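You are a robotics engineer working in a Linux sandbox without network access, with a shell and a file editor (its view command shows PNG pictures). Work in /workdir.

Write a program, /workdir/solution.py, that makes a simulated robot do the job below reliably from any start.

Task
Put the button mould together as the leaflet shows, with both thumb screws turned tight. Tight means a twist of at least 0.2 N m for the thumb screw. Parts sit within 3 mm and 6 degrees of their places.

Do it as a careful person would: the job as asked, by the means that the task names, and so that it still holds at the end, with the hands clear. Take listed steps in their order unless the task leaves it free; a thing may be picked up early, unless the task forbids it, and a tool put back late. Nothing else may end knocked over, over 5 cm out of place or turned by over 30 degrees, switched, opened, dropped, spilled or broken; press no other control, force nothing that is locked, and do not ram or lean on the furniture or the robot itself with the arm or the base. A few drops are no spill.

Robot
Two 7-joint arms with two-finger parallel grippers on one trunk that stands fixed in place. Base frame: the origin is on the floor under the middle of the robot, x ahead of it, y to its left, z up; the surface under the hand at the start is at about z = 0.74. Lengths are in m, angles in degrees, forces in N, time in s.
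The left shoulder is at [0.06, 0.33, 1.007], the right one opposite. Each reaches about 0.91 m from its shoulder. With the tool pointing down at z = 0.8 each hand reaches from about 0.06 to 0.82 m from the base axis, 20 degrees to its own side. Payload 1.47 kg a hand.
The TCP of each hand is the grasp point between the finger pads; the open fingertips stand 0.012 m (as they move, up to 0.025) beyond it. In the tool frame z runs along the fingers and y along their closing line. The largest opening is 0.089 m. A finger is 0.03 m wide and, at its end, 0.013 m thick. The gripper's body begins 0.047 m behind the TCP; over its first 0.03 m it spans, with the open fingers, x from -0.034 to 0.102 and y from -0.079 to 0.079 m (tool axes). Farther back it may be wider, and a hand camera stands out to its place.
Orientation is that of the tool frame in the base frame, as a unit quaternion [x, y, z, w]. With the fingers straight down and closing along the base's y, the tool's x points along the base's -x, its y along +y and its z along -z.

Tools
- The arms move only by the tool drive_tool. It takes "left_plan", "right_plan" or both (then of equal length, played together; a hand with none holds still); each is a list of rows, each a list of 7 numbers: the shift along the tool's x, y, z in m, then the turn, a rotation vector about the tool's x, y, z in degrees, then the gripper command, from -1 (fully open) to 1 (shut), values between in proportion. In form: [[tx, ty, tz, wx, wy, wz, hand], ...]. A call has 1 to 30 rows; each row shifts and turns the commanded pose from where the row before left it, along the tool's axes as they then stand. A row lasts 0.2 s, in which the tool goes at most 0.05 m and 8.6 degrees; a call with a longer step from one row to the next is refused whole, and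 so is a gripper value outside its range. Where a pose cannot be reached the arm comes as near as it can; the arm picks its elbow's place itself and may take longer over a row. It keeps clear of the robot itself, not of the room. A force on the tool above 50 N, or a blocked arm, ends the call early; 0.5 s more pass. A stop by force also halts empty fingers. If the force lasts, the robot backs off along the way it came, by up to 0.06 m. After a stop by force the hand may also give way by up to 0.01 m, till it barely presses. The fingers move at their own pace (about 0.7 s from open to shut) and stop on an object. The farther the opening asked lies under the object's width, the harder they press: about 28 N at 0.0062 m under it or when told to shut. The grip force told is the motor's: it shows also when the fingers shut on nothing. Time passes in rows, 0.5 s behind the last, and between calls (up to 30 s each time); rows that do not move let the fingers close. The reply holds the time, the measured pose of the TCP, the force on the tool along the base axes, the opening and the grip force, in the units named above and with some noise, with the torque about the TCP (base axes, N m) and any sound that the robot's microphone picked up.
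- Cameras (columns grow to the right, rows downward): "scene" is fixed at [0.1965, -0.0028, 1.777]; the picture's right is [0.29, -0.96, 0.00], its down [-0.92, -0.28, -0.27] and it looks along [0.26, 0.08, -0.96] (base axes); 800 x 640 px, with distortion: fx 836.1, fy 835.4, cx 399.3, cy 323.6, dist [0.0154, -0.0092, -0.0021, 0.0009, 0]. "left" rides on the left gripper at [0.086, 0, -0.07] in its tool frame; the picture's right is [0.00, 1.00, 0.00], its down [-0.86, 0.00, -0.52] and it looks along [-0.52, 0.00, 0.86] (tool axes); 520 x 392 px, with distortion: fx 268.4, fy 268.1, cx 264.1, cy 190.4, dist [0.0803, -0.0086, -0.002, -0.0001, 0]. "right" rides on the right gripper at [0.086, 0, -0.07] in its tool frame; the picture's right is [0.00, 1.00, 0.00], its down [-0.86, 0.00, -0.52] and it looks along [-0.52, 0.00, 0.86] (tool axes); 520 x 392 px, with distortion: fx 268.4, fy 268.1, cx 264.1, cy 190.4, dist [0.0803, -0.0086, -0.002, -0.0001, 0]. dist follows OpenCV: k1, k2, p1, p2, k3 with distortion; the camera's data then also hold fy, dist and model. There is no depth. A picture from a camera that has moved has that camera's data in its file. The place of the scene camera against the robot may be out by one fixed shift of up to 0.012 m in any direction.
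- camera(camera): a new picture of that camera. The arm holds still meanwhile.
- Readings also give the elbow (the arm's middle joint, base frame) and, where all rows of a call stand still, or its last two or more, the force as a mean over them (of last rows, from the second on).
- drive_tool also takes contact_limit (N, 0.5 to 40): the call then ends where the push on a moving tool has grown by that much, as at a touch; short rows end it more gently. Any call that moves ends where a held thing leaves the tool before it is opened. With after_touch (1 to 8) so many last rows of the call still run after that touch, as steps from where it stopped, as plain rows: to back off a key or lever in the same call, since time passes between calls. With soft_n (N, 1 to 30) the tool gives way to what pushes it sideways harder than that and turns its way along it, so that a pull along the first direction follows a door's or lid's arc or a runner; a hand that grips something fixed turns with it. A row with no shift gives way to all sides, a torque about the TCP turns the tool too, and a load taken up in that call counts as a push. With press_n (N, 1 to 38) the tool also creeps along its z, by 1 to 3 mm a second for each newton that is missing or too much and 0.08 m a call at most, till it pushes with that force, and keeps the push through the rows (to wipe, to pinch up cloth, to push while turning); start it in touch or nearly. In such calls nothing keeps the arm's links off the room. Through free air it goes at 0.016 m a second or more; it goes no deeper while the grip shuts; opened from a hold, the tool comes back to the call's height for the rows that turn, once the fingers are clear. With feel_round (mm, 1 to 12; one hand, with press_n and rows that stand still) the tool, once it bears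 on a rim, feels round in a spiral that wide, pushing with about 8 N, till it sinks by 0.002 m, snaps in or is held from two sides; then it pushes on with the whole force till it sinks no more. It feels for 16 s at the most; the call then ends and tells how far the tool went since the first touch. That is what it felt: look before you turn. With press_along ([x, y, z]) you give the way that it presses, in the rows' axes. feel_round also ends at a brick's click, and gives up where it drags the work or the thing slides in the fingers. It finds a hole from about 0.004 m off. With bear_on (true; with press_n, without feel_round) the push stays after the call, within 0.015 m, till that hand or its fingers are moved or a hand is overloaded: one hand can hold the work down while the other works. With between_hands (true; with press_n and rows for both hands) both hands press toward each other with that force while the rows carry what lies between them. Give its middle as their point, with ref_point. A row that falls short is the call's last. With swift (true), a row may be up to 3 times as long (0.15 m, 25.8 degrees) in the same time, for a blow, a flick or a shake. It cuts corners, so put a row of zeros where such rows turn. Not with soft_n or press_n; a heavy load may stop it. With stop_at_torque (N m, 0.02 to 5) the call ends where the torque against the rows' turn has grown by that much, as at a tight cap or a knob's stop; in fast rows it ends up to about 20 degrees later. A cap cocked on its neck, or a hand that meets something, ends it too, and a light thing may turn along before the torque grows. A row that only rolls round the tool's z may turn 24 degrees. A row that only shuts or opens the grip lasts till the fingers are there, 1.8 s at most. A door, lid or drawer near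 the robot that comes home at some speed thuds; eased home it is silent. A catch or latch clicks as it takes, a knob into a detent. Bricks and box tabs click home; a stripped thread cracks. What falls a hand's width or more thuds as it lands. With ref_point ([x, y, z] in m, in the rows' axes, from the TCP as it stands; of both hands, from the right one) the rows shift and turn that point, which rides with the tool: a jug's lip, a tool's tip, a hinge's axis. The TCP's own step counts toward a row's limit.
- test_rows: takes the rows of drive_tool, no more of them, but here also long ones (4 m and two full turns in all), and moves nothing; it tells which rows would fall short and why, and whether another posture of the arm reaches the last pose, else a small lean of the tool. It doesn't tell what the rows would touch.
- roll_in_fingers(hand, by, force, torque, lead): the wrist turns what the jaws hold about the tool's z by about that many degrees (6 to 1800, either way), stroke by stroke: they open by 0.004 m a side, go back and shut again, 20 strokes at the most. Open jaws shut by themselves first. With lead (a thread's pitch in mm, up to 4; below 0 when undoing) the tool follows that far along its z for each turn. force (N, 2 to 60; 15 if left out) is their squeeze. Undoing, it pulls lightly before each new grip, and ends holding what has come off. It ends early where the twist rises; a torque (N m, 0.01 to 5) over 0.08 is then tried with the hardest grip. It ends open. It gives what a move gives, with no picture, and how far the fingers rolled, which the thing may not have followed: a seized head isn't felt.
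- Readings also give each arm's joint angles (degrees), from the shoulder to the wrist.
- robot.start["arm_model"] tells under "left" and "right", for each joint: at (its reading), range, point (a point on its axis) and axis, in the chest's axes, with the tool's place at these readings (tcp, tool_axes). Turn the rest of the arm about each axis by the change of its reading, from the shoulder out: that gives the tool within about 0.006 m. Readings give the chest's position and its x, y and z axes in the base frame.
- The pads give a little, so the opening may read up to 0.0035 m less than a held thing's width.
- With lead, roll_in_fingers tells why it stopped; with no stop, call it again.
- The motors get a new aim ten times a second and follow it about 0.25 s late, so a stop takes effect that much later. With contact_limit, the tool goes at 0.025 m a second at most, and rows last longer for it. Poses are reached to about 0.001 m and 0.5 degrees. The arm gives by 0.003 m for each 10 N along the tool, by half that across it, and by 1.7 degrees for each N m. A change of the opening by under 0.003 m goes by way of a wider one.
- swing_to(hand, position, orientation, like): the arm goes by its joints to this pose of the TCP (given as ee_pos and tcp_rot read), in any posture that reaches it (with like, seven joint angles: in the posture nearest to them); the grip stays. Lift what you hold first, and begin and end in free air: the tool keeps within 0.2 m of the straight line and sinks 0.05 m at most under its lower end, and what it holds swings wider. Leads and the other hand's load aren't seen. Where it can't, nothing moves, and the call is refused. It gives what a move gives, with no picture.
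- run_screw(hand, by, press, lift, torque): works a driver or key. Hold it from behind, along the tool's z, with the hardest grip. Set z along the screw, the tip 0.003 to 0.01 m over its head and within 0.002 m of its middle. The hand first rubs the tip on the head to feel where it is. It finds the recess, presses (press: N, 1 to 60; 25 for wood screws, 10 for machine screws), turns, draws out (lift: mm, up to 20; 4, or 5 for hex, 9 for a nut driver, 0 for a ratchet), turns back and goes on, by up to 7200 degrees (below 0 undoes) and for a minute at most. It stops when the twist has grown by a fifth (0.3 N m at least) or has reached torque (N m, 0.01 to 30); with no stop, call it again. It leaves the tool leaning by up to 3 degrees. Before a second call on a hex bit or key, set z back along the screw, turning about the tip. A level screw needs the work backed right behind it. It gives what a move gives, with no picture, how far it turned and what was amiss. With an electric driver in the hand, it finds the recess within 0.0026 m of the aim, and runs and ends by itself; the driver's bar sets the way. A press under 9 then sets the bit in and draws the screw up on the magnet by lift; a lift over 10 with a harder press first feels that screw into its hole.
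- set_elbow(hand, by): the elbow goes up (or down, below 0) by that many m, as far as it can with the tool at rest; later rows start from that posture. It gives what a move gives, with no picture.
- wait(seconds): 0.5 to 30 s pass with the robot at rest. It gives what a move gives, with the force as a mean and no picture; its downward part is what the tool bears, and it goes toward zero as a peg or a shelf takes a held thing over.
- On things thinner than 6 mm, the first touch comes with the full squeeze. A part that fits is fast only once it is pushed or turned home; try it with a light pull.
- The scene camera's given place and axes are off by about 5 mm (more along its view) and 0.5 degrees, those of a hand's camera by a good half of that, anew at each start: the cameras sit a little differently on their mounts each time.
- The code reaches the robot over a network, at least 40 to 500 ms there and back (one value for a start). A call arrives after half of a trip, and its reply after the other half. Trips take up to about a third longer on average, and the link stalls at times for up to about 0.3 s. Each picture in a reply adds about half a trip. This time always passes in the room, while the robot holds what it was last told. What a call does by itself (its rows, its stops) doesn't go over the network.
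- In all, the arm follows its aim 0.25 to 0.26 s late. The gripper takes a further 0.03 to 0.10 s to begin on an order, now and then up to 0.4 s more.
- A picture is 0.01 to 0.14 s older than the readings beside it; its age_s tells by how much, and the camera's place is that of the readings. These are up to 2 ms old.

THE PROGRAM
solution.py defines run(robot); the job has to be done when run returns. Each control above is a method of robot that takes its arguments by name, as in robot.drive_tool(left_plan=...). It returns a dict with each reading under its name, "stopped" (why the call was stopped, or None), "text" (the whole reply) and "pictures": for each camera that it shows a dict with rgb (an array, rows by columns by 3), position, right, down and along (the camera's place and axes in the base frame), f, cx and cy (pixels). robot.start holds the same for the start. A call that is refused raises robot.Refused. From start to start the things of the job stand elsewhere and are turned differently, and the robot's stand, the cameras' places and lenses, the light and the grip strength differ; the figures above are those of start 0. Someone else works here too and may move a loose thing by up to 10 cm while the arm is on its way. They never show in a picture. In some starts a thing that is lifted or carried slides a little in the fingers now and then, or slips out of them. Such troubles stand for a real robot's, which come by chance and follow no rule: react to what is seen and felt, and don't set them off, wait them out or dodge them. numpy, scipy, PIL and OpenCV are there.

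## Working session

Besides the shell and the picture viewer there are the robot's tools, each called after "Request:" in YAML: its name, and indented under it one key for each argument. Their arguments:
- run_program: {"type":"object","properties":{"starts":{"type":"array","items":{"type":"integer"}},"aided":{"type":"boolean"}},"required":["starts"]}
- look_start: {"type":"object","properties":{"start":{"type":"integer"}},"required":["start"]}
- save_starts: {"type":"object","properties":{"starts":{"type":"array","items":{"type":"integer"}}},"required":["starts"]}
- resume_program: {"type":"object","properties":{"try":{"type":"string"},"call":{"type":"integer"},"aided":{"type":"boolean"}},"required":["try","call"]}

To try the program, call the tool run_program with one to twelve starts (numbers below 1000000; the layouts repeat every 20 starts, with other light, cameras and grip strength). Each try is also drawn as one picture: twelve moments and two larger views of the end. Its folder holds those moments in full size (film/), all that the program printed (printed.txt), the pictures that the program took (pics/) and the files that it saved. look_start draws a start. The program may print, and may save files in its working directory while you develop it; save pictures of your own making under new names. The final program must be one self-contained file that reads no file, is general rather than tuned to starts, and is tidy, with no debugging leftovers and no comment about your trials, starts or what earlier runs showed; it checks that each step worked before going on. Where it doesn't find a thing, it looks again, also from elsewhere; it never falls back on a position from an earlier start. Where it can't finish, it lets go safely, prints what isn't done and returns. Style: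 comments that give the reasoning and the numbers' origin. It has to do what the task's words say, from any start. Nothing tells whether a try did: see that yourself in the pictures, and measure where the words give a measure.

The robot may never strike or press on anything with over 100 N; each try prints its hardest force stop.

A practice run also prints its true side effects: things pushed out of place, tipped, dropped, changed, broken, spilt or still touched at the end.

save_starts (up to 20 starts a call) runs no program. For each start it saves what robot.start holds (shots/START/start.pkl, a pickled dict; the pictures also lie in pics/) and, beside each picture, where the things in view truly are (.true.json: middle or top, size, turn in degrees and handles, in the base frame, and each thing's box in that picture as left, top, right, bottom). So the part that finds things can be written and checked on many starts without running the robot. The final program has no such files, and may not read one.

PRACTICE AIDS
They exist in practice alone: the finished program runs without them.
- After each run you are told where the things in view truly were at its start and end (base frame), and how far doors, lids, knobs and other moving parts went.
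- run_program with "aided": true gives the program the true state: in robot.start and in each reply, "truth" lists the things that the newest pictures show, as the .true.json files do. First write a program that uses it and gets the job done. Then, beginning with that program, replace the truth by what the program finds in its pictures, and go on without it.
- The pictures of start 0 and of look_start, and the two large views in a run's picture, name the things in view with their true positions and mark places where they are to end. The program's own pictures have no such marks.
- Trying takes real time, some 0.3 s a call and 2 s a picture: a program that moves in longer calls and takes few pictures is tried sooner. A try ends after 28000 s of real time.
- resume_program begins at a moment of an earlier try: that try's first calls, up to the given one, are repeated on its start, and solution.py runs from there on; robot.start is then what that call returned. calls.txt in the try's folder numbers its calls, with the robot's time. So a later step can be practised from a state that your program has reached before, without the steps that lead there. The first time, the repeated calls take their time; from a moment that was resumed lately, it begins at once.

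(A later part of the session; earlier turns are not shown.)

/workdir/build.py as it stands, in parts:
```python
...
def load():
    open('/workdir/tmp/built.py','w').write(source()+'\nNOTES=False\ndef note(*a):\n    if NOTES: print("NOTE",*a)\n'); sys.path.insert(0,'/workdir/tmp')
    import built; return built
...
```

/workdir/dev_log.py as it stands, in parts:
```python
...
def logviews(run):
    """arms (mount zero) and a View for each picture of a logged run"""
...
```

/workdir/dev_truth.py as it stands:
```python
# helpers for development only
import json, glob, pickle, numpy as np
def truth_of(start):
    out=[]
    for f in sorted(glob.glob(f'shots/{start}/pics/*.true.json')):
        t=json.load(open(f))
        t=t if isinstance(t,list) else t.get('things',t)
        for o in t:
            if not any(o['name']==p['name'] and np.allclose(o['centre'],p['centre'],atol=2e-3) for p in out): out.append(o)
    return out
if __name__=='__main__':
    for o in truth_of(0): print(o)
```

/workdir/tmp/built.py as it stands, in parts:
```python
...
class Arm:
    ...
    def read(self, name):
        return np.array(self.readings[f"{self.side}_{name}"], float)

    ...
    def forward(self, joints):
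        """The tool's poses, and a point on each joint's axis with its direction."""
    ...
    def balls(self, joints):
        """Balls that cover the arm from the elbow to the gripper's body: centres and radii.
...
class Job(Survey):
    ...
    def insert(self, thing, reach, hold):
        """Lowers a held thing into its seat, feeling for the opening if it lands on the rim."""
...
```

Request:
run_program:
  starts: [0,1,2,3,4,5,7,8,10,11,13,17]
  aided: true

```text
start 0: the program ran to its end; ended at 951 s after 452 calls; force stops 0; side effects: none; picture: runs/013_start0/film.png
truly, at the start (base frame, m): guide pillar middle [0.437, 0.333, 0.778], turned 88.0 degrees; copper core middle [0.345, 0.411, 0.773], turned 32.0 degrees; die spring middle [0.567, 0.367, 0.751], turned -17.0 degrees; guide pillar middle [0.436, 0.286, 0.778], turned 88.0 degrees; copper core middle [0.476, 0.418, 0.773], turned 136.0 degrees; die spring middle [0.341, 0.059, 0.751], turned -76.0 degrees; guide pillar middle [0.434, 0.239, 0.778], turned 88.0 degrees; copper core middle [0.565, 0.304, 0.773], turned 81.0 degrees; die spring middle [0.573, 0.195, 0.751], turned -153.0 degrees; guide pillar middle [0.433, 0.192, 0.778], turned 88.0 degrees; copper core middle [0.54, 0.133, 0.773], turned 44.0 degrees; die spring middle [0.328, 0.281, 0.751], turned 146.0 degrees; brass locating pin middle [0.569, 0.005, 0.771], turned 85.0 degrees; stripper plate middle [0.432, -0.311, 0.777], turned -118.0 degrees; thumb screw middle [0.353, 0.189, 0.75], turned -53.0 degrees; thumb screw middle [0.605, -0.181, 0.75], turned 10.0 degrees
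truly, at the end (base frame, m): guide pillar middle [0.4, -0.076, 0.798], turned 31.0 degrees; copper core middle [0.416, 0.021, 0.793], turned -43.0 degrees; guide pillar middle [0.4, 0.056, 0.798], turned 60.0 degrees; copper core middle [0.416, -0.041, 0.793], turned 76.0 degrees; guide pillar middle [0.48, -0.076, 0.798], turned 75.0 degrees; copper core middle [0.464, -0.041, 0.793], turned 36.0 degrees; guide pillar middle [0.48, 0.056, 0.798], turned 60.0 degrees; copper core middle [0.464, 0.021, 0.793], turned 30.0 degrees; brass locating pin middle [0.396, -0.01, 0.791], turned 105.0 degrees; stripper plate middle [0.44, -0.009, 0.824], turned -90.0 degrees; thumb screw middle [0.44, 0.056, 0.812], turned -159.0 degrees; thumb screw middle [0.44, -0.076, 0.812], turned -135.0 degrees; plate rest middle [0.432, -0.311, 0.747], turned -118.0 degrees; parts block middle [0.462, 0.262, 0.749], turned -92.0 degrees; tip cushion middle [0.4, -0.585, 0.747], turned 90.0 degrees; centring ring middle [0.405, -0.7, 0.746], turned -60.0 degrees
The mould is assembled and both thumb screws are tight.
calls 452 sim 951.1 real 1622 cpu 73

start 1: the program ran to its end; ended at 612 s after 312 calls; force stops 0; side effects: mould spring3 is still touched; picture: runs/013_start1/film.png
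truly, at the start (base frame, m): guide pillar middle [0.541, 0.341, 0.778], turned 87.0 degrees; copper core middle [0.464, 0.185, 0.773], turned 124.0 degrees; die spring middle [0.466, 0.357, 0.751], turned 153.0 degrees; guide pillar middle [0.538, 0.294, 0.778], turned 87.0 degrees; copper core middle [0.446, 0.087, 0.773], turned 91.0 degrees; die spring middle [0.656, 0.204, 0.751], turned 144.0 degrees; guide pillar middle [0.535, 0.248, 0.778], turned 87.0 degrees; copper core middle [0.664, 0.123, 0.773], turned -140.0 degrees; die spring middle [0.445, 0.252, 0.751], turned -113.0 degrees; guide pillar middle [0.533, 0.201, 0.778], turned 87.0 degrees; copper core middle [0.6, -0.154, 0.773], turned 32.0 degrees; die spring middle [0.807, 0.398, 0.751], turned 117.0 degrees; brass locating pin middle [0.679, -0.076, 0.771], turned 92.0 degrees; stripper plate middle [0.515, -0.295, 0.777], turned -62.0 degrees; thumb screw middle [0.674, -0.22, 0.75], turned 4.0 degrees; thumb screw middle [0.428, 0.008, 0.75], turned -26.0 degrees
truly, at the end (base frame, m): guide pillar middle [0.5, -0.076, 0.798], turned 32.0 degrees; copper core middle [0.516, 0.021, 0.793], turned 110.0 degrees; die spring middle [0.466, 0.357, 0.751], turned 153.0 degrees; guide pillar middle [0.5, 0.056, 0.798], turned 61.0 degrees; copper core middle [0.564, 0.021, 0.793], turned 94.0 degrees; die spring middle [0.58, 0.057, 0.791], turned 115.0 degrees; guide pillar middle [0.581, -0.075, 0.798], turned 78.0 degrees; copper core middle [0.516, -0.041, 0.793], turned -154.0 degrees; die spring middle [0.591, -0.068, 0.847], turned -127.0 degrees; guide pillar middle [0.58, 0.056, 0.798], turned 15.0 degrees; copper core middle [0.564, -0.041, 0.793], turned 58.0 degrees; die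 spring middle [0.807, 0.398, 0.751], turned 117.0 degrees; brass locating pin middle [0.496, -0.01, 0.791], turned 147.0 degrees; stripper plate middle [0.515, -0.295, 0.777], turned -62.0 degrees; thumb screw middle [0.674, -0.22, 0.75], turned 4.0 degrees; thumb screw middle [0.427, 0.009, 0.75], turned -26.0 degrees
the fingers stand 0 mm apart and do not hold the core; looking again
the spring stops 56 mm short of its seat; looking again
Traceback (most recent call last):
  File "solution.py", line 1454, in persist
    return step(*arguments)
  File "solution.py", line 1393, in fit_part
    self.insert(kind, leave, self.take(kind, take))
    ~~~~~~~~~~~^^^^^^^^^^^^^^^^^^^^^^^^^^^^^^^^^^^^
  File "solution.py", line 1342, in insert
    raise Trouble(f"the {thing.name} stops {(arm.pose - home)[2, 3] * 1000:.0f} mm short of its seat")
<run_path>.Trouble: the spring stops 56 mm short of its seat

During handling of the above exception, another exception occurred:

Traceback (most recent call last):
  File "solution.py", line 1514, in run
    try: _run(SPY)
         ~~~~^^^^^
  File "solution.py", line 1477, in run
    job.assemble()
    ~~~~~~~~~~~~^^
  File "solution.py", line 1466, in assemble
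    self.persist(self.fit_part, kind, hole)
    ~~~~~~~~~~~~^^^^^^^^^^^^^^^^^^^^^^^^^^^
  File "solution.py", line 1460, in persist
    self.recover()
    ~~~~~~~~~~~~^^
  File "solution.py", line 1443, in recover
    raise RuntimeError("still holding")
RuntimeError: still holding
calls 312 sim 610.7 real 1009 cpu 80

start 2: the program ran to its end; ended at 998 s after 454 calls; force stops 0; side effects: none; picture: runs/013_start2/film.png
truly, at the start (base frame, m): guide pillar middle [0.395, 0.368, 0.778], turned 96.0 degrees; copper core middle [0.559, 0.355, 0.773], turned -17.0 degrees; die spring middle [0.505, 0.471, 0.751], turned 83.0 degrees; guide pillar middle [0.4, 0.321, 0.778], turned 96.0 degrees; copper core middle [0.617, 0.055, 0.773], turned -153.0 degrees; die spring middle [0.622, 0.343, 0.751], turned 64.0 degrees; guide pillar middle [0.405, 0.274, 0.778], turned 96.0 degrees; copper core middle [0.312, 0.258, 0.773], turned -18.0 degrees; die spring middle [0.35, 0.483, 0.751], turned 173.0 degrees; guide pillar middle [0.41, 0.228, 0.778], turned 96.0 degrees; copper core middle [0.353, 0.426, 0.773], turned 130.0 degrees; die spring middle [0.616, -0.013, 0.751], turned -85.0 degrees; brass locating pin middle [0.515, 0.068, 0.771], turned 93.0 degrees; stripper plate middle [0.408, -0.229, 0.777], turned -97.0 degrees; thumb screw middle [0.567, 0.252, 0.75], turned -115.0 degrees; thumb screw middle [0.277, 0.081, 0.75], turned -150.0 degrees
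truly, at the end (base frame, m): guide pillar middle [0.35, -0.026, 0.798], turned 44.0 degrees; copper core middle [0.366, 0.071, 0.793], turned -77.0 degrees; guide pillar middle [0.35, 0.106, 0.798], turned 60.0 degrees; copper core middle [0.414, 0.071, 0.793], turned -163.0 degrees; guide pillar middle [0.43, -0.026, 0.798], turned 76.0 degrees; copper core middle [0.414, 0.009, 0.793], turned -48.0 degrees; guide pillar middle [0.43, 0.106, 0.798], turned 75.0 degrees; copper core middle [0.366, 0.009, 0.793], turned 55.0 degrees; brass locating pin middle [0.346, 0.04, 0.791], turned 135.0 degrees; stripper plate middle [0.39, 0.04, 0.824], turned -90.0 degrees; thumb screw middle [0.39, -0.026, 0.812], turned -121.0 degrees; thumb screw middle [0.39, 0.106, 0.812], turned -150.0 degrees; tip cushion middle [0.35, -0.535, 0.747], turned 90.0 degrees; parts block middle [0.43, 0.301, 0.749], turned -84.0 degrees; plate rest middle [0.408, -0.229, 0.747], turned -97.0 degrees; centring ring middle [0.355, -0.65, 0.746], turned -60.0 degrees
The mould is assembled and both thumb screws are tight.
calls 454 sim 997.8 real 1654 cpu 79

start 3: the program ran to its end; ended at 1134 s after 474 calls; force stops 0; side effects: none; picture: runs/013_start3/film.png
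truly, at the start (base frame, m): guide pillar middle [0.346, 0.293, 0.778], turned 99.0 degrees; copper core middle [0.523, 0.363, 0.773], turned 64.0 degrees; die spring middle [0.479, 0.301, 0.751], turned -170.0 degrees; guide pillar middle [0.353, 0.247, 0.778], turned 99.0 degrees; copper core middle [0.591, 0.048, 0.773], turned -56.0 degrees; die spring middle [0.625, 0.339, 0.751], turned 50.0 degrees; guide pillar middle [0.36, 0.201, 0.778], turned 99.0 degrees; copper core middle [0.292, -0.107, 0.773], turned -179.0 degrees; die spring middle [0.538, 0.096, 0.751], turned 112.0 degrees; guide pillar middle [0.367, 0.154, 0.778], turned 99.0 degrees; copper core middle [0.598, -0.041, 0.773], turned 155.0 degrees; die spring middle [0.269, 0.318, 0.751], turned -177.0 degrees; brass locating pin middle [0.535, -0.103, 0.771], turned 86.0 degrees; stripper plate middle [0.357, -0.316, 0.777], turned -89.0 degrees; thumb screw middle [0.581, 0.143, 0.75], turned 180.0 degrees; thumb screw middle [0.514, 0.179, 0.75], turned -33.0 degrees
truly, at the end (base frame, m): guide pillar middle [0.35, -0.076, 0.798], turned 44.0 degrees; copper core middle [0.366, -0.041, 0.793], turned 16.0 degrees; guide pillar middle [0.35, 0.056, 0.798], turned 56.0 degrees; copper core middle [0.365, 0.02, 0.793], turned -56.0 degrees; die spring middle [0.35, -0.076, 0.791], turned -23.0 degrees; guide pillar middle [0.43, -0.076, 0.798], turned 76.0 degrees; copper core middle [0.414, 0.021, 0.793], turned -179.0 degrees; guide pillar middle [0.43, 0.056, 0.798], turned 31.0 degrees; copper core middle [0.414, -0.041, 0.793], turned 170.0 degrees; brass locating pin middle [0.346, -0.01, 0.791], turned 135.0 degrees; stripper plate middle [0.391, -0.01, 0.824], turned -90.0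 degrees; thumb screw middle [0.39, 0.056, 0.812], turned -40.0 degrees; thumb screw middle [0.39, -0.076, 0.812], turned 59.0 degrees; parts block middle [0.384, 0.228, 0.749], turned -81.0 degrees; plate rest middle [0.357, -0.316, 0.747], turned -89.0 degrees; empty jug shell middle [0.523, -0.602, 0.84], turned -70.0 degrees
The mould is assembled and both thumb screws are tight.
calls 474 sim 1134.3 real 2061 cpu 110

start 4: the program ran to its end; ended at 975 s after 481 calls; force stops 0; side effects: none; picture: runs/013_start4/film.png
truly, at the start (base frame, m): guide pillar middle [0.533, 0.292, 0.778], turned 84.0 degrees; copper core middle [0.686, 0.225, 0.773], turned 46.0 degrees; die spring middle [0.695, 0.084, 0.751], turned -24.0 degrees; guide pillar middle [0.528, 0.245, 0.778], turned 84.0 degrees; copper core middle [0.676, 0.166, 0.773], turned -171.0 degrees; die spring middle [0.559, 0.356, 0.751], turned -33.0 degrees; guide pillar middle [0.524, 0.198, 0.778], turned 84.0 degrees; copper core middle [0.664, 0.287, 0.773], turned -37.0 degrees; die spring middle [0.607, 0.374, 0.751], turned -163.0 degrees; guide pillar middle [0.519, 0.152, 0.778], turned 84.0 degrees; copper core middle [0.763, 0.0, 0.773], turned -103.0 degrees; die spring middle [0.455, 0.386, 0.751], turned 61.0 degrees; brass locating pin middle [0.678, -0.13, 0.771], turned 93.0 degrees; stripper plate middle [0.557, -0.315, 0.777], turned -66.0 degrees; thumb screw middle [0.442, 0.189, 0.75], turned -32.0 degrees; thumb screw middle [0.494, -0.157, 0.75], turned -63.0 degrees
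truly, at the end (base frame, m): guide pillar middle [0.5, -0.076, 0.798], turned 46.0 degrees; copper core middle [0.516, 0.021, 0.793], turned 17.0 degrees; guide pillar middle [0.5, 0.056, 0.798], turned 58.0 degrees; copper core middle [0.564, 0.021, 0.793], turned 178.0 degrees; guide pillar middle [0.58, -0.076, 0.798], turned 76.0 degrees; copper core middle [0.516, -0.041, 0.793], turned -63.0 degrees; guide pillar middle [0.58, 0.056, 0.798], turned 15.0 degrees; copper core middle [0.564, -0.041, 0.793], turned -103.0 degrees; brass locating pin middle [0.496, -0.01, 0.791], turned 150.0 degrees; stripper plate middle [0.541, -0.01, 0.824], turned -90.0 degrees; thumb screw middle [0.54, 0.056, 0.812], turned -148.0 degrees; thumb screw middle [0.54, -0.076, 0.812], turned -63.0 degrees; plate rest middle [0.558, -0.315, 0.747], turned -66.0 degrees; parts block middle [0.552, 0.219, 0.749], turned -96.0 degrees
the spring is not seen where it was; looking again
The mould is assembled and both thumb screws are tight.
calls 479 sim 975.0 real 1642 cpu 91

start 5: the program ran to its end; ended at 949 s after 447 calls; force stops 0; side effects: none; picture: runs/013_start5/film.png
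truly, at the start (base frame, m): guide pillar middle [0.322, 0.38, 0.778], turned 90.0 degrees; copper core middle [0.306, 0.173, 0.773], turned -124.0 degrees; die spring middle [0.462, 0.217, 0.751], turned 164.0 degrees; guide pillar middle [0.322, 0.333, 0.778], turned 90.0 degrees; copper core middle [0.46, 0.313, 0.773], turned 99.0 degrees; die spring middle [0.368, 0.17, 0.751], turned -140.0 degrees; guide pillar middle [0.322, 0.286, 0.778], turned 90.0 degrees; copper core middle [0.262, 0.264, 0.773], turned 122.0 degrees; die spring middle [0.472, 0.158, 0.751], turned 109.0 degrees; guide pillar middle [0.322, 0.239, 0.778], turned 90.0 degrees; copper core middle [0.522, 0.345, 0.773], turned -162.0 degrees; die spring middle [0.246, 0.16, 0.751], turned 54.0 degrees; brass locating pin middle [0.473, 0.021, 0.771], turned 85.0 degrees; stripper plate middle [0.471, -0.169, 0.777], turned -101.0 degrees; thumb screw middle [0.521, 0.181, 0.75], turned 161.0 degrees; thumb screw middle [0.539, 0.021, 0.75], turned 10.0 degrees
truly, at the end (base frame, m): guide pillar middle [0.3, -0.026, 0.798], turned 30.0 degrees; copper core middle [0.364, 0.071, 0.793], turned -138.0 degrees; die spring middle [0.3, -0.026, 0.791], turned 110.0 degrees; guide pillar middle [0.3, 0.106, 0.798], turned 45.0 degrees; copper core middle [0.316, 0.071, 0.793], turned 54.0 degrees; guide pillar middle [0.38, -0.026, 0.798], turned 60.0 degrees; copper core middle [0.364, 0.009, 0.793], turned 107.0 degrees; die spring middle [0.38, -0.026, 0.791], turned 85.0 degrees; guide pillar middle [0.38, 0.106, 0.798], turned 60.0 degrees; copper core middle [0.316, 0.009, 0.793], turned 153.0 degrees; die spring middle [0.3, 0.106, 0.791], turned 55.0 degrees; brass locating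 pin middle [0.296, 0.04, 0.791], turned 32.0 degrees; stripper plate middle [0.34, 0.04, 0.824], turned -90.0 degrees; thumb screw middle [0.34, 0.106, 0.812], turned 3.0 degrees; thumb screw middle [0.34, -0.026, 0.812], turned 9.0 degrees; empty jug shell middle [0.474, -0.552, 0.84], turned -70.0 degrees
the spring is not seen where it was; looking again
The mould is assembled and both thumb screws are tight.
calls 447 sim 949.2 real 1597 cpu 95

start 7: the program ran to its end; ended at 834 s after 451 calls; force stops 0; side effects: none; picture: runs/013_start7/film.png
truly, at the start (base frame, m): guide pillar middle [0.354, 0.337, 0.778], turned 90.0 degrees; copper core middle [0.29, 0.236, 0.773], turned 61.0 degrees; die spring middle [0.517, 0.321, 0.751], turned 47.0 degrees; guide pillar middle [0.353, 0.29, 0.778], turned 90.0 degrees; copper core middle [0.566, 0.304, 0.773], turned 117.0 degrees; die spring middle [0.36, 0.14, 0.751], turned 82.0 degrees; guide pillar middle [0.353, 0.243, 0.778], turned 90.0 degrees; copper core middle [0.474, 0.149, 0.773], turned -175.0 degrees; die spring middle [0.525, 0.151, 0.751], turned -175.0 degrees; guide pillar middle [0.352, 0.196, 0.778], turned 90.0 degrees; copper core middle [0.61, 0.105, 0.773], turned -137.0 degrees; die spring middle [0.557, 0.206, 0.751], turned -43.0 degrees; brass locating pin middle [0.52, 0.009, 0.771], turned 96.0 degrees; stripper plate middle [0.507, -0.241, 0.777], turned -71.0 degrees; thumb screw middle [0.488, 0.241, 0.75], turned 23.0 degrees; thumb screw middle [0.581, -0.057, 0.75], turned -7.0 degrees
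truly, at the end (base frame, m): guide pillar middle [0.35, -0.076, 0.798], turned 33.0 degrees; copper core middle [0.366, 0.021, 0.793], turned -14.0 degrees; die spring middle [0.35, -0.077, 0.791], turned -13.0 degrees; guide pillar middle [0.35, 0.056, 0.798], turned 43.0 degrees; copper core middle [0.366, -0.041, 0.793], turned 72.0 degrees; guide pillar middle [0.43, -0.076, 0.798], turned 58.0 degrees; copper core middle [0.414, 0.021, 0.793], turned 169.0 degrees; die spring middle [0.43, -0.076, 0.791], turned 168.0 degrees; guide pillar middle [0.43, 0.056, 0.798], turned 60.0 degrees; copper core middle [0.414, -0.041, 0.793], turned -167.0 degrees; brass locating pin middle [0.346, -0.01, 0.791], turned 120.0 degrees; stripper plate middle [0.391, -0.01, 0.824], turned -90.0 degrees; thumb screw middle [0.39, 0.056, 0.812], turned 76.0 degrees; thumb screw middle [0.39, -0.076, 0.812], turned 160.0 degrees; parts block middle [0.381, 0.267, 0.749], turned -91.0 degrees; empty jug shell middle [0.523, -0.602, 0.84], turned -70.0 degrees
The mould is assembled and both thumb screws are tight.
calls 451 sim 834.2 real 1503 cpu 72

start 8: the program ran to its end; ended at 574 s after 356 calls; force stops 0; side effects: mould spring3 is still touched; picture: runs/013_start8/film.png
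truly, at the start (base frame, m): guide pillar middle [0.394, 0.39, 0.778], turned 93.0 degrees; copper core middle [0.522, 0.279, 0.773], turned -112.0 degrees; die spring middle [0.62, 0.379, 0.751], turned -48.0 degrees; guide pillar middle [0.396, 0.343, 0.778], turned 93.0 degrees; copper core middle [0.634, 0.081, 0.773], turned 78.0 degrees; die spring middle [0.415, 0.51, 0.751], turned 147.0 degrees; guide pillar middle [0.399, 0.296, 0.778], turned 93.0 degrees; copper core middle [0.327, 0.206, 0.773], turned -6.0 degrees; die spring middle [0.327, 0.379, 0.751], turned 155.0 degrees; guide pillar middle [0.401, 0.249, 0.778], turned 93.0 degrees; copper core middle [0.619, 0.222, 0.773], turned -71.0 degrees; die spring middle [0.562, 0.229, 0.751], turned 86.0 degrees; brass locating pin middle [0.573, 0.047, 0.771], turned 85.0 degrees; stripper plate middle [0.467, -0.186, 0.777], turned -59.0 degrees; thumb screw middle [0.611, 0.16, 0.75], turned -85.0 degrees; thumb screw middle [0.658, 0.006, 0.75], turned -143.0 degrees
truly, at the end (base frame, m): guide pillar middle [0.4, 0.024, 0.798], turned 45.0 degrees; copper core middle [0.416, 0.121, 0.793], turned -141.0 degrees; die spring middle [0.48, 0.023, 0.791], turned -78.0 degrees; guide pillar middle [0.399, 0.158, 0.798], turned 56.0 degrees; copper core middle [0.464, 0.059, 0.793], turned 62.0 degrees; die spring middle [0.415, 0.51, 0.751], turned 147.0 degrees; guide pillar middle [0.48, 0.024, 0.798], turned 77.0 degrees; copper core middle [0.464, 0.121, 0.793], turned -6.0 degrees; die spring middle [0.401, 0.155, 0.847], turned 101.0 degrees; guide pillar middle [0.48, 0.156, 0.798], turned 76.0 degrees; copper core middle [0.416, 0.059, 0.793], turned -86.0 degrees; die spring middle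 [0.48, 0.156, 0.791], turned 71.0 degrees; brass locating pin middle [0.396, 0.091, 0.791], turned 33.0 degrees; stripper plate middle [0.467, -0.186, 0.777], turned -59.0 degrees; thumb screw middle [0.611, 0.162, 0.75], turned -85.0 degrees; thumb screw middle [0.657, 0.005, 0.75], turned -143.0 degrees
the spring is not seen where it was; looking again
the spring stops 56 mm short of its seat; looking again
Traceback (most recent call last):
  File "solution.py", line 1454, in persist
    return step(*arguments)
  File "solution.py", line 1393, in fit_part
    self.insert(kind, leave, self.take(kind, take))
    ~~~~~~~~~~~^^^^^^^^^^^^^^^^^^^^^^^^^^^^^^^^^^^^
  File "solution.py", line 1342, in insert
    raise Trouble(f"the {thing.name} stops {(arm.pose - home)[2, 3] * 1000:.0f} mm short of its seat")
<run_path>.Trouble: the spring stops 56 mm short of its seat

During handling of the above exception, another exception occurred:

Traceback (most recent call last):
  File "solution.py", line 1514, in run
    try: _run(SPY)
         ~~~~^^^^^
  File "solution.py", line 1477, in run
    job.assemble()
    ~~~~~~~~~~~~^^
  File "solution.py", line 1466, in assemble
    self.persist(self.fit_part, kind, hole)
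    ~~~~~~~~~~~~^^^^^^^^^^^^^^^^^^^^^^^^^^^
  File "solution.py", line 1460, in persist
    self.recover()
    ~~~~~~~~~~~~^^
  File "solution.py", line 1443, in recover
    raise RuntimeError("still holding")
RuntimeError: still holding
calls 356 sim 573.9 real 1034 cpu 117

start 10: the program ran to its end; ended at 922 s after 468 calls; force stops 0; side effects: none; picture: runs/013_start10/film.png
truly, at the start (base frame, m): guide pillar middle [0.552, 0.314, 0.778], turned 112.0 degrees; copper core middle [0.799, 0.271, 0.773], turned 43.0 degrees; die spring middle [0.742, 0.419, 0.751], turned 18.0 degrees; guide pillar middle [0.569, 0.27, 0.778], turned 112.0 degrees; copper core middle [0.443, 0.392, 0.773], turned 62.0 degrees; die spring middle [0.774, 0.219, 0.751], turned 37.0 degrees; guide pillar middle [0.586, 0.226, 0.778], turned 112.0 degrees; copper core middle [0.626, 0.423, 0.773], turned 115.0 degrees; die spring middle [0.682, 0.413, 0.751], turned -6.0 degrees; guide pillar middle [0.604, 0.183, 0.778], turned 112.0 degrees; copper core middle [0.487, 0.207, 0.773], turned 152.0 degrees; die spring middle [0.445, 0.286, 0.751], turned -138.0 degrees; brass locating pin middle [0.667, 0.04, 0.771], turned 91.0 degrees; stripper plate middle [0.662, -0.292, 0.777], turned -60.0 degrees; thumb screw middle [0.737, 0.112, 0.75], turned -167.0 degrees; thumb screw middle [0.433, 0.101, 0.75], turned -16.0 degrees
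truly, at the end (base frame, m): guide pillar middle [0.5, -0.076, 0.798], turned 60.0 degrees; copper core middle [0.564, -0.041, 0.793], turned -2.0 degrees; guide pillar middle [0.5, 0.056, 0.798], turned 90.0 degrees; copper core middle [0.516, 0.021, 0.793], turned -13.0 degrees; guide pillar middle [0.58, -0.076, 0.798], turned 90.0 degrees; copper core middle [0.516, -0.041, 0.793], turned 55.0 degrees; guide pillar middle [0.58, 0.056, 0.798], turned 91.0 degrees; copper core middle [0.564, 0.021, 0.793], turned 137.0 degrees; brass locating pin middle [0.496, -0.01, 0.791], turned 124.0 degrees; stripper plate middle [0.54, -0.01, 0.824], turned -90.0 degrees; thumb screw middle [0.54, 0.056, 0.812], turned -62.0 degrees; thumb screw middle [0.54, -0.076, 0.812], turned 157.0 degrees; parts block middle [0.603, 0.259, 0.749], turned -68.0 degrees
the spring is not seen where it was; looking again
The mould is assembled and both thumb screws are tight.
calls 467 sim 921.9 real 1628 cpu 92

start 11: the program ran to its end; ended at 58 s after 33 calls; force stops 0; side effects: none; picture: runs/013_start11/film.png
truly, at the start (base frame, m): guide pillar middle [0.322, 0.33, 0.778], turned 90.0 degrees; copper core middle [0.326, 0.131, 0.773], turned 179.0 degrees; die spring middle [0.392, 0.393, 0.751], turned -7.0 degrees; guide pillar middle [0.322, 0.283, 0.778], turned 90.0 degrees; copper core middle [0.413, 0.131, 0.773], turned 119.0 degrees; die spring middle [0.272, 0.166, 0.751], turned -178.0 degrees; guide pillar middle [0.322, 0.236, 0.778], turned 90.0 degrees; copper core middle [0.329, 0.395, 0.773], turned -129.0 degrees; die spring middle [0.479, 0.253, 0.751], turned -70.0 degrees; guide pillar middle [0.322, 0.189, 0.778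], turned 90.0 degrees; copper core middle [0.254, 0.307, 0.773], turned -118.0 degrees; die spring middle [0.395, -0.153, 0.751], turned 44.0 degrees; brass locating pin middle [0.51, -0.036, 0.771], turned 112.0 degrees; stripper plate middle [0.318, -0.286, 0.777], turned -66.0 degrees; thumb screw middle [0.557, 0.295, 0.75], turned -151.0 degrees; thumb screw middle [0.51, -0.28, 0.75], turned -64.0 degrees
truly, at the end (base frame, m): copper core middle [0.326, 0.131, 0.773], turned 179.0 degrees; copper core middle [0.413, 0.131, 0.773], turned 119.0 degrees; die spring middle [0.272, 0.166, 0.751], turned -178.0 degrees; die spring middle [0.479, 0.253, 0.751], turned -70.0 degrees; guide pillar middle [0.322, 0.189, 0.778], turned 90.0 degrees; copper core middle [0.254, 0.307, 0.773], turned -118.0 degrees; die spring middle [0.395, -0.153, 0.751], turned 44.0 degrees; brass locating pin middle [0.51, -0.036, 0.771], turned 112.0 degrees; stripper plate middle [0.318, -0.286, 0.777], turned -66.0 degrees; thumb screw middle [0.557, 0.295, 0.75], turned -151.0 degrees; thumb screw middle [0.51, -0.28, 0.75], turned -64.0 degrees; empty jug shell middle [0.473, -0.602, 0.84], turned -70.0 degrees; parts block middle [0.35, 0.26, 0.749], turned -90.0 degrees; plate rest middle [0.318, -0.286, 0.747], turned -66.0 degrees; tip cushion middle [0.3, -0.585, 0.747], turned 90.0 degrees; centring ring middle [0.305, -0.7, 0.746], turned -60.0 degrees
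Not done: a swing of the left arm was stopped: stopped (left hand): the arm was blocked (forearm on something outside); the commanded pose is now the measured one
calls 33 sim 57.8 real 79 cpu 8

start 13: the program ran to its end; ended at 1008 s after 501 calls; force stops 0; side effects: none; picture: runs/013_start13/film.png
truly, at the start (base frame, m): guide pillar middle [0.402, 0.274, 0.778], turned 92.0 degrees; copper core middle [0.557, 0.261, 0.773], turned -98.0 degrees; die spring middle [0.33, 0.228, 0.751], turned -104.0 degrees; guide pillar middle [0.403, 0.227, 0.778], turned 92.0 degrees; copper core middle [0.637, 0.241, 0.773], turned 168.0 degrees; die spring middle [0.538, 0.167, 0.751], turned -108.0 degrees; guide pillar middle [0.404, 0.18, 0.778], turned 92.0 degrees; copper core middle [0.615, 0.345, 0.773], turned 114.0 degrees; die spring middle [0.682, 0.326, 0.751], turned 56.0 degrees; guide pillar middle [0.405, 0.133, 0.778], turned 92.0 degrees; copper core middle [0.56, 0.374, 0.773], turned -21.0 degrees; die spring middle [0.41, 0.385, 0.751], turned -156.0 degrees; brass locating pin middle [0.578, 0.021, 0.771], turned 100.0 degrees; stripper plate middle [0.544, -0.28, 0.777], turned -100.0 degrees; thumb screw middle [0.32, 0.122, 0.749], turned 156.0 degrees; thumb screw middle [0.335, -0.074, 0.75], turned -2.0 degrees
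truly, at the end (base frame, m): guide pillar middle [0.4, -0.076, 0.798], turned 45.0 degrees; copper core middle [0.464, 0.021, 0.793], turned -128.0 degrees; guide pillar middle [0.4, 0.056, 0.798], turned 58.0 degrees; copper core middle [0.464, -0.041, 0.793], turned 137.0 degrees; guide pillar middle [0.48, -0.076, 0.798], turned 120.0 degrees; copper core middle [0.416, 0.021, 0.793], turned 69.0 degrees; guide pillar middle [0.48, 0.056, 0.798], turned 151.0 degrees; copper core middle [0.416, -0.041, 0.793], turned -80.0 degrees; brass locating pin middle [0.396, -0.01, 0.791], turned 85.0 degrees; stripper plate middle [0.44, -0.01, 0.824], turned -90.0 degrees; thumb screw middle [0.44, 0.056, 0.812], turned 180.0 degrees; thumb screw middle [0.44, -0.076, 0.812], turned -139.0 degrees; parts block middle [0.431, 0.205, 0.749], turned -88.0 degrees; tip cushion middle [0.4, -0.585, 0.747], turned 90.0 degrees; plate rest middle [0.544, -0.28, 0.747], turned -100.0 degrees; centring ring middle [0.405, -0.7, 0.746], turned -60.0 degrees
no locating pin was found; looking again
The mould is assembled and both thumb screws are tight.
calls 501 sim 1008.1 real 1867 cpu 160

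start 17: the program ran to its end; ended at 61 s after 33 calls; force stops 0; side effects: none; picture: runs/013_start17/film.png
truly, at the start (base frame, m): guide pillar middle [0.368, 0.364, 0.778], turned 77.0 degrees; copper core middle [0.645, 0.393, 0.773], turned -98.0 degrees; die spring middle [0.255, 0.408, 0.751], turned -107.0 degrees; guide pillar middle [0.357, 0.318, 0.778], turned 77.0 degrees; copper core middle [0.567, 0.308, 0.773], turned 171.0 degrees; die spring middle [0.412, 0.424, 0.751], turned -94.0 degrees; guide pillar middle [0.346, 0.272, 0.778], turned 77.0 degrees; copper core middle [0.461, 0.147, 0.773], turned -163.0 degrees; die spring middle [0.489, 0.309, 0.751], turned 15.0 degrees; guide pillar middle [0.336, 0.227, 0.778], turned 77.0 degrees; copper core middle [0.484, 0.223, 0.773], turned 91.0 degrees; die spring middle [0.245, 0.081, 0.751], turned 161.0 degrees; brass locating pin middle [0.487, -0.045, 0.771], turned 85.0 degrees; stripper plate middle [0.427, -0.277, 0.777], turned -56.0 degrees; thumb screw middle [0.26, 0.247, 0.75], turned -9.0 degrees; thumb screw middle [0.259, 0.144, 0.75], turned -88.0 degrees
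truly, at the end (base frame, m): guide pillar middle [0.368, 0.364, 0.778], turned 77.0 degrees; copper core middle [0.645, 0.393, 0.773], turned -98.0 degrees; die spring middle [0.255, 0.408, 0.751], turned -107.0 degrees; guide pillar middle [0.357, 0.318, 0.778], turned 77.0 degrees; copper core middle [0.567, 0.308, 0.773], turned 171.0 degrees; die spring middle [0.412, 0.424, 0.751], turned -94.0 degrees; guide pillar middle [0.346, 0.272, 0.778], turned 77.0 degrees; copper core middle [0.461, 0.147, 0.773], turned -163.0 degrees; die spring middle [0.489, 0.309, 0.751], turned 15.0 degrees; guide pillar middle [0.336, 0.227, 0.778], turned 77.0 degrees; copper core middle [0.484, 0.223, 0.773], turned 91.0 degrees; die spring middle [0.245, 0.081, 0.751], turned 161.0 degrees; brass locating pin middle [0.487, -0.045, 0.771], turned 85.0 degrees; stripper plate middle [0.427, -0.277, 0.777], turned -56.0 degrees; thumb screw middle [0.26, 0.247, 0.75], turned -9.0 degrees; thumb screw middle [0.259, 0.144, 0.75], turned -88.0 degrees
Not done: a swing of the left arm was stopped: stopped (left hand): the arm was blocked (forearm on something outside); the commanded pose is now the measured one
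calls 33 sim 61.4 real 79 cpu 7
```

```bash
cd /workdir; cat runs/013_start11/trace.txt | cut -c1-220 | tail -22; echo; tail -8 runs/013_start17/trace.txt | cut -c1-220; ls runs/013_start11
```

```text
  #14 swing_to left t=24.4 [340.8  -7.9 890.1] F [0.0, -0.4, -0.4] o 0.0887 {} |  
  #15 camera left
  #16 swing_to left t=27.2 [340.8  -8.1 890. ] F [0.0, -0.4, -0.1] o 0.0887 {} |  
  #17 camera left
  #18 swing_to left t=30.0 [340.6  -7.9 890.1] F [-0.3, 0.2, -0.5] o 0.0887 {} |  
  #19 camera left
NOTE calibrated left 3 1.0 [ 0.92 -0.64  1.31  5.23 -0.21  4.88]
  #20 swing_to left t=34.8 [ 299.3  301.  1079.6] F [0.1, 0.5, -0.2] o 0.0887 {} |  
  #21 swing_to right t=38.7 [340.4  -8.5 889.7] F [0.5, -0.4, -0.4] o 0.0888 {} |  
  #22 camera right
  #23 swing_to right t=41.5 [340.4  -8.4 890. ] F [0.1, -0.4, -0.4] o 0.0888 {} |  
  #24 camera right
  #25 swing_to right t=44.3 [340.4  -8.4 890.1] F [-0.3, 0.0, 0.5] o 0.0888 {} |  
  #26 camera right
NOTE calibrated right 3 1.0 [ 0.59 -0.79  2.97 -5.99  0.3   0.82]
  #27 swing_to right t=48.8 [ 241.1 -232.2 1065.7] F [0.3, -0.8, -0.5] o 0.0888 {} |  
  #28 camera right
  #29 swing_to right t=51.0 [ 491.1 -231.1 1065.4] F [0.5, -0.5, -0.2] o 0.0888 {} |  
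  #30 camera right
  #31 swing_to right t=53.0 [ 329.2 -421.2 1080. ] F [1.1, -0.6, 0.4] o 0.0888 {} |  
  #32 swing_to left t=56.0 [ 422.   184.7 1172.8] F [0.4, -1.5, -0.2] o 0.0887 {} | stopped (left hand): the arm was blocked (forearm on something outside); the commanded pose is now the measured one 
  #33 swing_to left t=57.8 [ 299.5  301.  1079.6] F [0.0, 0.4, 0.4] o 0.0887 {} |  

NOTE calibrated right 3 1.0 [-1.09 -2.89  1.87 -7.65 -0.62  0.86]
  #27 swing_to right t=51.8 [ 242.2 -229.8 1066.7] F [-0.9, -0.4, 0.8] o 0.0887 {} |  
  #28 camera right
  #29 swing_to right t=54.1 [ 492.4 -230.  1065.9] F [0.6, -0.5, -1.0] o 0.0887 {} |  
  #30 camera right
  #31 swing_to right t=56.3 [ 331.2 -421.1 1079.5] F [0.2, 0.4, 0.4] o 0.0887 {} |  
  #32 swing_to left t=59.4 [ 423.1  185.3 1171.7] F [0.0, 0.2, 0.7] o 0.0887 {} | stopped (left hand): the arm was blocked (forearm on something outside); the commanded pose is now the measured one 
  #33 swing_to left t=61.4 [ 300.6  300.1 1079.7] F [0.7, -1.1, 0.5] o 0.0887 {} |  
calls.txt
film
film.png
log.pkl
pics
printed.txt
solution.py
trace.txt
```

View /workdir/runs/013_start11/film.png

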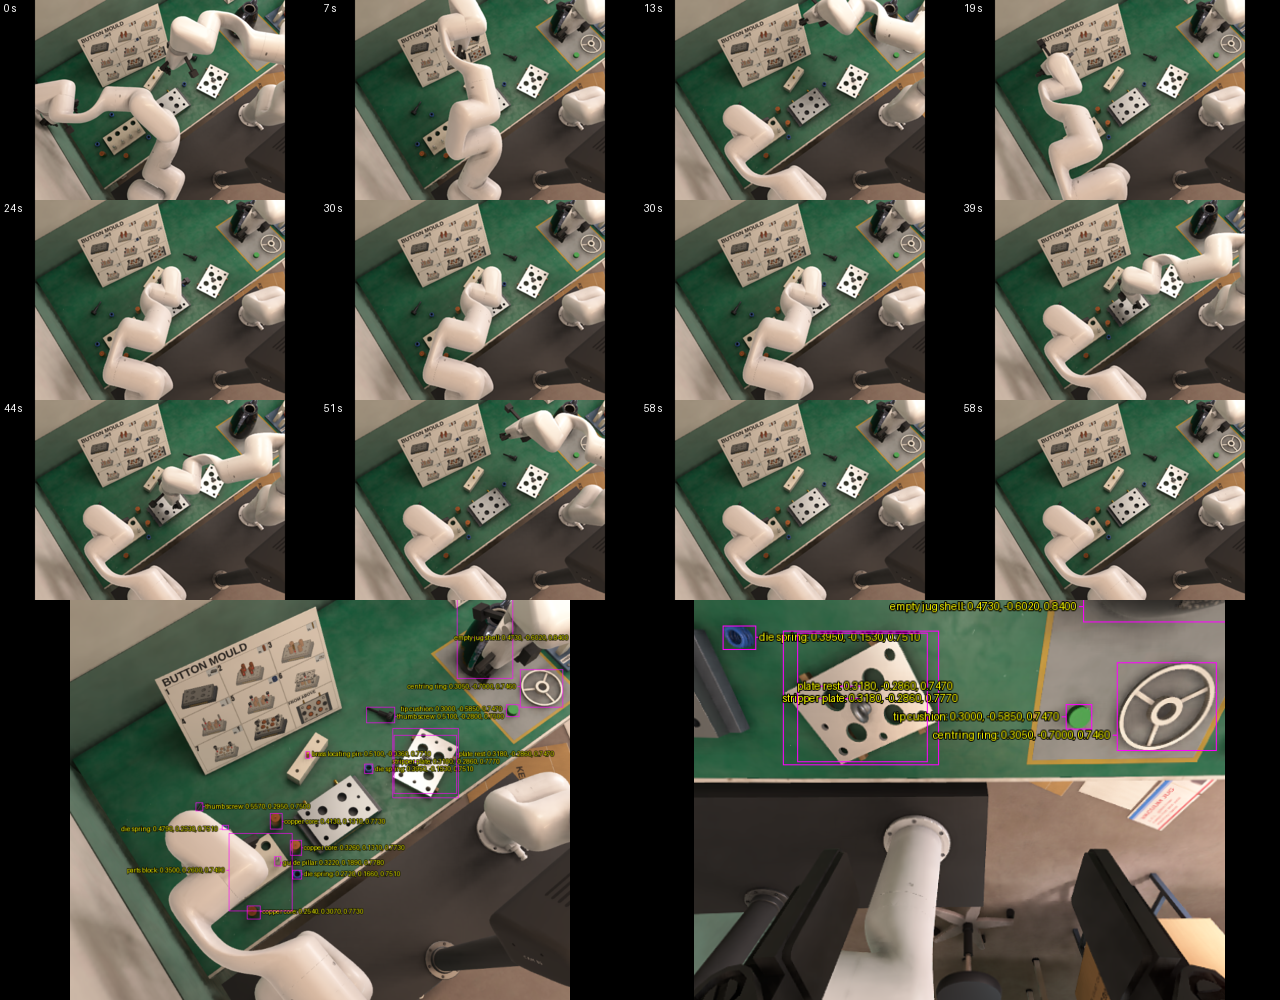

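```bash
cd /workdir; cat > tmp/t20.py <<'E'
import sys; sys.path.insert(0,'/workdir')
from dev_world import *
for run in ('013_start11','013_start17'):
    L=pickle.load(open(f'runs/{run}/log.pkl','rb'))
    arms,V=logviews(run); a=arms['left']
    print(open(f'runs/{run}/trace.txt').read().split('NOTE limits')[1].split('\n')[0])
    for e in L:
        if e['name']=='swing_to' and e['args']['hand']=='left':
            r=e['reply']; j=np.radians(r['left_joint angles'])
            c,rad=a.balls(j[None])
            print(e['n'],np.round(e['args']['position'],3),np.round(e['args']['like']),'->',r['left_joint angles'],'elbow',r['left_elbow'],'maxy',(c[0,:,1]+rad).max().round(3),(c[0,:,1]+rad).argmax(),'minx',(c[0,:,0]-rad).min().round(3))
    e=[e for e in L if e['n']==32][0]; print(e['reply']['text'][:900])
    j0=np.radians([e for e in L if e['n']==31][0]['reply']['left_joint angles']); j1=np.radians(e['args']['like'])
    for s in np.linspace(0,1,9):
        j=j0+s*(j1-j0); c,rad=a.balls(j[None]); print(s,a.forward(j[None])[0][0,:3,3],(c[0,:,1]+rad).max().round(3),c[0,(c[0,:,1]+rad).argmax()])
E
python3 tmp/t20.py
```

```text
 0.1990000000000001 -0.5209999999999999 0.48100000000000087 [0.61 0.01] 0.8080834150314331
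3 [0.5  0.   1.16] [ 71.  30. -60.  56.  27. 106.  61.] -> [70.9, 30.6, -60.1, 55.3, 27.4, 106.5, 61.4] elbow [0.1576, 0.1832, 1.2458] maxy 0.293 1 minx 0.109
4 [0.3  0.3  1.08] [-13. -48.  12. 136.   9.  91.  -5.] -> [-13.0, -48.2, 12.0, 136.0, 8.8, 91.4, -4.5] elbow [-0.1159, 0.2789, 1.2409] maxy 0.399 7 minx -0.173
10 [0.34 0.2  1.07] [ -1. -64.  25. 154.  16.  58.  12.] -> [-0.5, -63.9, 24.9, 153.6, 15.9, 57.8, 12.4] elbow [-0.1821, 0.3067, 1.1782] maxy 0.419 1 minx -0.232
12 [0.6  0.2  1.07] [-26.  -8.  40. 119.  -5.  37.  18.] -> [-23.0, -7.1, 37.2, 118.6, -5.8, 37.3, 18.7] elbow [0.0743, 0.3011, 1.3006] maxy 0.421 1 minx 0.027
14 [ 0.34 -0.01  0.89] [ 10.   0.  40. 130.  -0.  50. -40.] -> [0.8, -0.1, 49.5, 130.5, 0.2, 49.5, -39.9] elbow [0.0927, 0.2903, 1.3012] maxy 0.384 1 minx 0.043
16 [ 0.34 -0.01  0.89] [ 10.   0.  40. 130.  -0.  50.  50.] -> [2.3, -0.1, 48.0, 130.5, 0.0, 49.4, 50.4] elbow [0.0927, 0.2903, 1.3012] maxy 0.384 1 minx 0.043
18 [ 0.34 -0.01  0.89] [ 10.   0.  40. 130.  -0.  50. 140.] -> [3.8, 0.0, 46.5, 130.4, -0.2, 49.6, 140.6] elbow [0.0927, 0.2903, 1.3012] maxy 0.384 1 minx 0.043
20 [0.3  0.3  1.08] [-13. -48.  12. 136.   9.  91.  -4.] -> [-12.2, -48.1, 11.5, 136.0, 8.4, 91.4, -4.0] elbow [-0.1187, 0.2821, 1.2428] maxy 0.4 7 minx -0.173
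32 [0.24 0.33 1.07] [  0. -95.   0. 162.  -0.  82.   0.] -> [9.0, -50.7, -0.9, 148.5, 56.4, 42.5, -57.3] elbow [-0.1309, 0.3633, 1.2329] maxy 0.48 1 minx -0.181
33 [0.3  0.3  1.08] [-12. -48.  12. 136.   8.  91.  -4.] -> [-13.1, -48.2, 11.9, 136.0, 8.9, 91.4, -4.8] elbow [-0.1176, 0.2783, 1.2422] maxy 0.4 7 minx -0.173
time: 56.0
left_ee_pos: [0.422, 0.1847, 1.1728]
left_tcp_rot: [0.814, -0.263, 0.447, 0.263]
left_force: [0.4, -1.5, -0.2]
left_ft_torque: [0.0, 0.03, 0.02]
left_opening: 0.0887
left_gripper_force: 0.0
left_joint angles: [9.0, -50.7, -0.9, 148.5, 56.4, 42.5, -57.3]
left_elbow: [-0.1309, 0.3633, 1.2329]
right_ee_pos: [0.3299, -0.4203, 1.0808]
right_tcp_rot: [1.0, -0.003, -0.001, 0.001]
right_force: [0.7, -0.5, -0.4]
right_ft_torque: [0.03, 0.0, -0.02]
right_opening: 0.0888
right_gripper_force: 0.0
right_joint angles: [-15.2, -37.7, -2.2, 131.2, -1.5, 86.6, -16.5]
right_elbow: [-0.0739, -0.2948, 1.2725]
the left forearm leant on something, up to 36 N
chest position: [-0.0001, -0.0001, 1.007]
chest axes: [[1.0, 0.0, 0.0], [0.0, 1.0, 0.0001], [0.0, -0.0001, 1.0]]
hardest press of base, trunk or arm so far: 36 N
stops so far: 1
stopped (left hand): the arm was blocked (forearm on something out
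0.0 [0.3  0.3  1.08] 0.4 [-0.12  0.35  1.25]
0.125 [0.29 0.31 1.08] 0.402 [-0.15  0.35  1.23]
0.25 [0.28 0.31 1.08] 0.406 [-0.17  0.36  1.21]
0.375 [0.27 0.32 1.08] 0.411 [-0.19  0.36  1.18]
0.5 [0.26 0.32 1.08] 0.417 [-0.2   0.37  1.16]
0.625 [0.25 0.32 1.08] 0.425 [-0.22  0.38  1.13]
0.75 [0.25 0.33 1.07] 0.434 [-0.23  0.38  1.1 ]
0.875 [0.24 0.33 1.07] 0.443 [-0.23  0.39  1.06]
1.0 [0.24 0.33 1.07] 0.452 [-0.24  0.4   1.03]
 0.1990000000000001 -0.5239999999999999 0.484000000000001 [0.6  0.03] 0.826995849609375
4 [0.3  0.3  1.08] [-13. -48.  12. 136.   9.  91.  -5.] -> [-12.5, -47.6, 11.6, 135.7, 8.7, 91.5, -4.4] elbow [-0.1152, 0.2796, 1.2426] maxy 0.401 7 minx -0.171
10 [0.34 0.2  1.07] [ -1. -64.  25. 154.  16.  58.  12.] -> [-0.6, -63.9, 24.9, 153.6, 16.2, 57.8, 12.1] elbow [-0.1818, 0.3063, 1.1769] maxy 0.419 1 minx -0.232
12 [0.6  0.2  1.07] [-26.  -8.  40. 119.  -5.  37.  18.] -> [-23.5, -7.1, 37.6, 118.8, -5.8, 36.8, 18.8] elbow [0.0781, 0.3024, 1.3036] maxy 0.42 1 minx 0.027
14 [ 0.34 -0.01  0.89] [ 11.   0.  40. 130.  -0.  50. -39.] -> [0.7, -0.1, 50.1, 130.6, -0.2, 49.3, -39.1] elbow [0.0921, 0.2927, 1.3017] maxy 0.383 1 minx 0.043
16 [ 0.34 -0.01  0.89] [ 11.   0.  40. 130.  -0.  50.  51.] -> [2.6, 0.3, 48.1, 130.2, -0.4, 49.8, 50.9] elbow [0.0938, 0.2868, 1.2988] maxy 0.384 1 minx 0.045
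18 [ 0.34 -0.01  0.89] [ 11.   0.  40. 130.  -0.  50. 141.] -> [4.4, 0.1, 46.2, 130.3, 0.0, 49.6, 140.7] elbow [0.0938, 0.2865, 1.3009] maxy 0.384 1 minx 0.044
20 [0.3  0.3  1.08] [-12. -48.  12. 136.   9.  92.  -4.] -> [-12.4, -47.7, 11.4, 135.8, 8.8, 91.4, -4.5] elbow [-0.1165, 0.2807, 1.2429] maxy 0.402 7 minx -0.171
32 [0.24 0.33 1.07] [ -0. -95.   0. 162.   0.  82.  -0.] -> [8.7, -50.5, -0.4, 148.4, 56.1, 42.1, -57.0] elbow [-0.1319, 0.3597, 1.2351] maxy 0.479 1 minx -0.18
33 [0.3  0.3  1.08] [-12. -48.  11. 136.   9.  91.  -4.] -> [-13.6, -47.8, 12.1, 135.8, 9.3, 91.5, -5.3] elbow [-0.1156, 0.2736, 1.2442] maxy 0.401 7 minx -0.171
time: 59.4
left_ee_pos: [0.4231, 0.1853, 1.1717]
left_tcp_rot: [0.816, -0.262, 0.446, 0.257]
left_force: [0.0, 0.2, 0.7]
left_ft_torque: [0.02, -0.03, 0.01]
left_opening: 0.0887
left_gripper_force: 0.1
left_joint angles: [8.7, -50.5, -0.4, 148.4, 56.1, 42.1, -57.0]
left_elbow: [-0.1319, 0.3597, 1.2351]
right_ee_pos: [0.3313, -0.4201, 1.08]
right_tcp_rot: [1.0, -0.002, 0.0, -0.003]
right_force: [-0.6, -0.2, 0.0]
right_ft_torque: [-0.02, 0.03, -0.01]
right_opening: 0.0887
right_gripper_force: 0.1
right_joint angles: [-14.7, -37.5, -2.7, 131.1, -1.3, 86.4, -16.6]
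right_elbow: [-0.0736, -0.297, 1.2706]
the left forearm leant on something, up to 32 N
chest position: [-0.0, 0.0, 1.0069]
chest axes: [[1.0, 0.0, 0.0], [0.0, 1.0, -0.0001], [0.0, 0.0001, 1.0]]
head pan, tilt: [1.9, 58.8]
hardest press of base, trunk or arm so far: 32 N
stops so far: 1
stopped (left hand): the arm was blocked (fore
0.0 [0.3  0.3  1.08] 0.401 [0.22 0.36 1.33]
0.125 [0.29 0.3  1.08] 0.402 [0.19 0.36 1.32]
0.25 [0.28 0.31 1.08] 0.405 [0.16 0.36 1.32]
0.375 [0.27 0.31 1.08] 0.409 [-0.19  0.36  1.18]
0.5 [0.26 0.32 1.08] 0.415 [-0.2   0.37  1.16]
0.625 [0.25 0.32 1.08] 0.422 [-0.22  0.37  1.13]
0.75 [0.25 0.33 1.07] 0.43 [-0.23  0.38  1.1 ]
0.875 [0.24 0.33 1.07] 0.439 [-0.23  0.39  1.07]
1.0 [0.24 0.33 1.07] 0.448 [-0.24  0.4   1.03]
```

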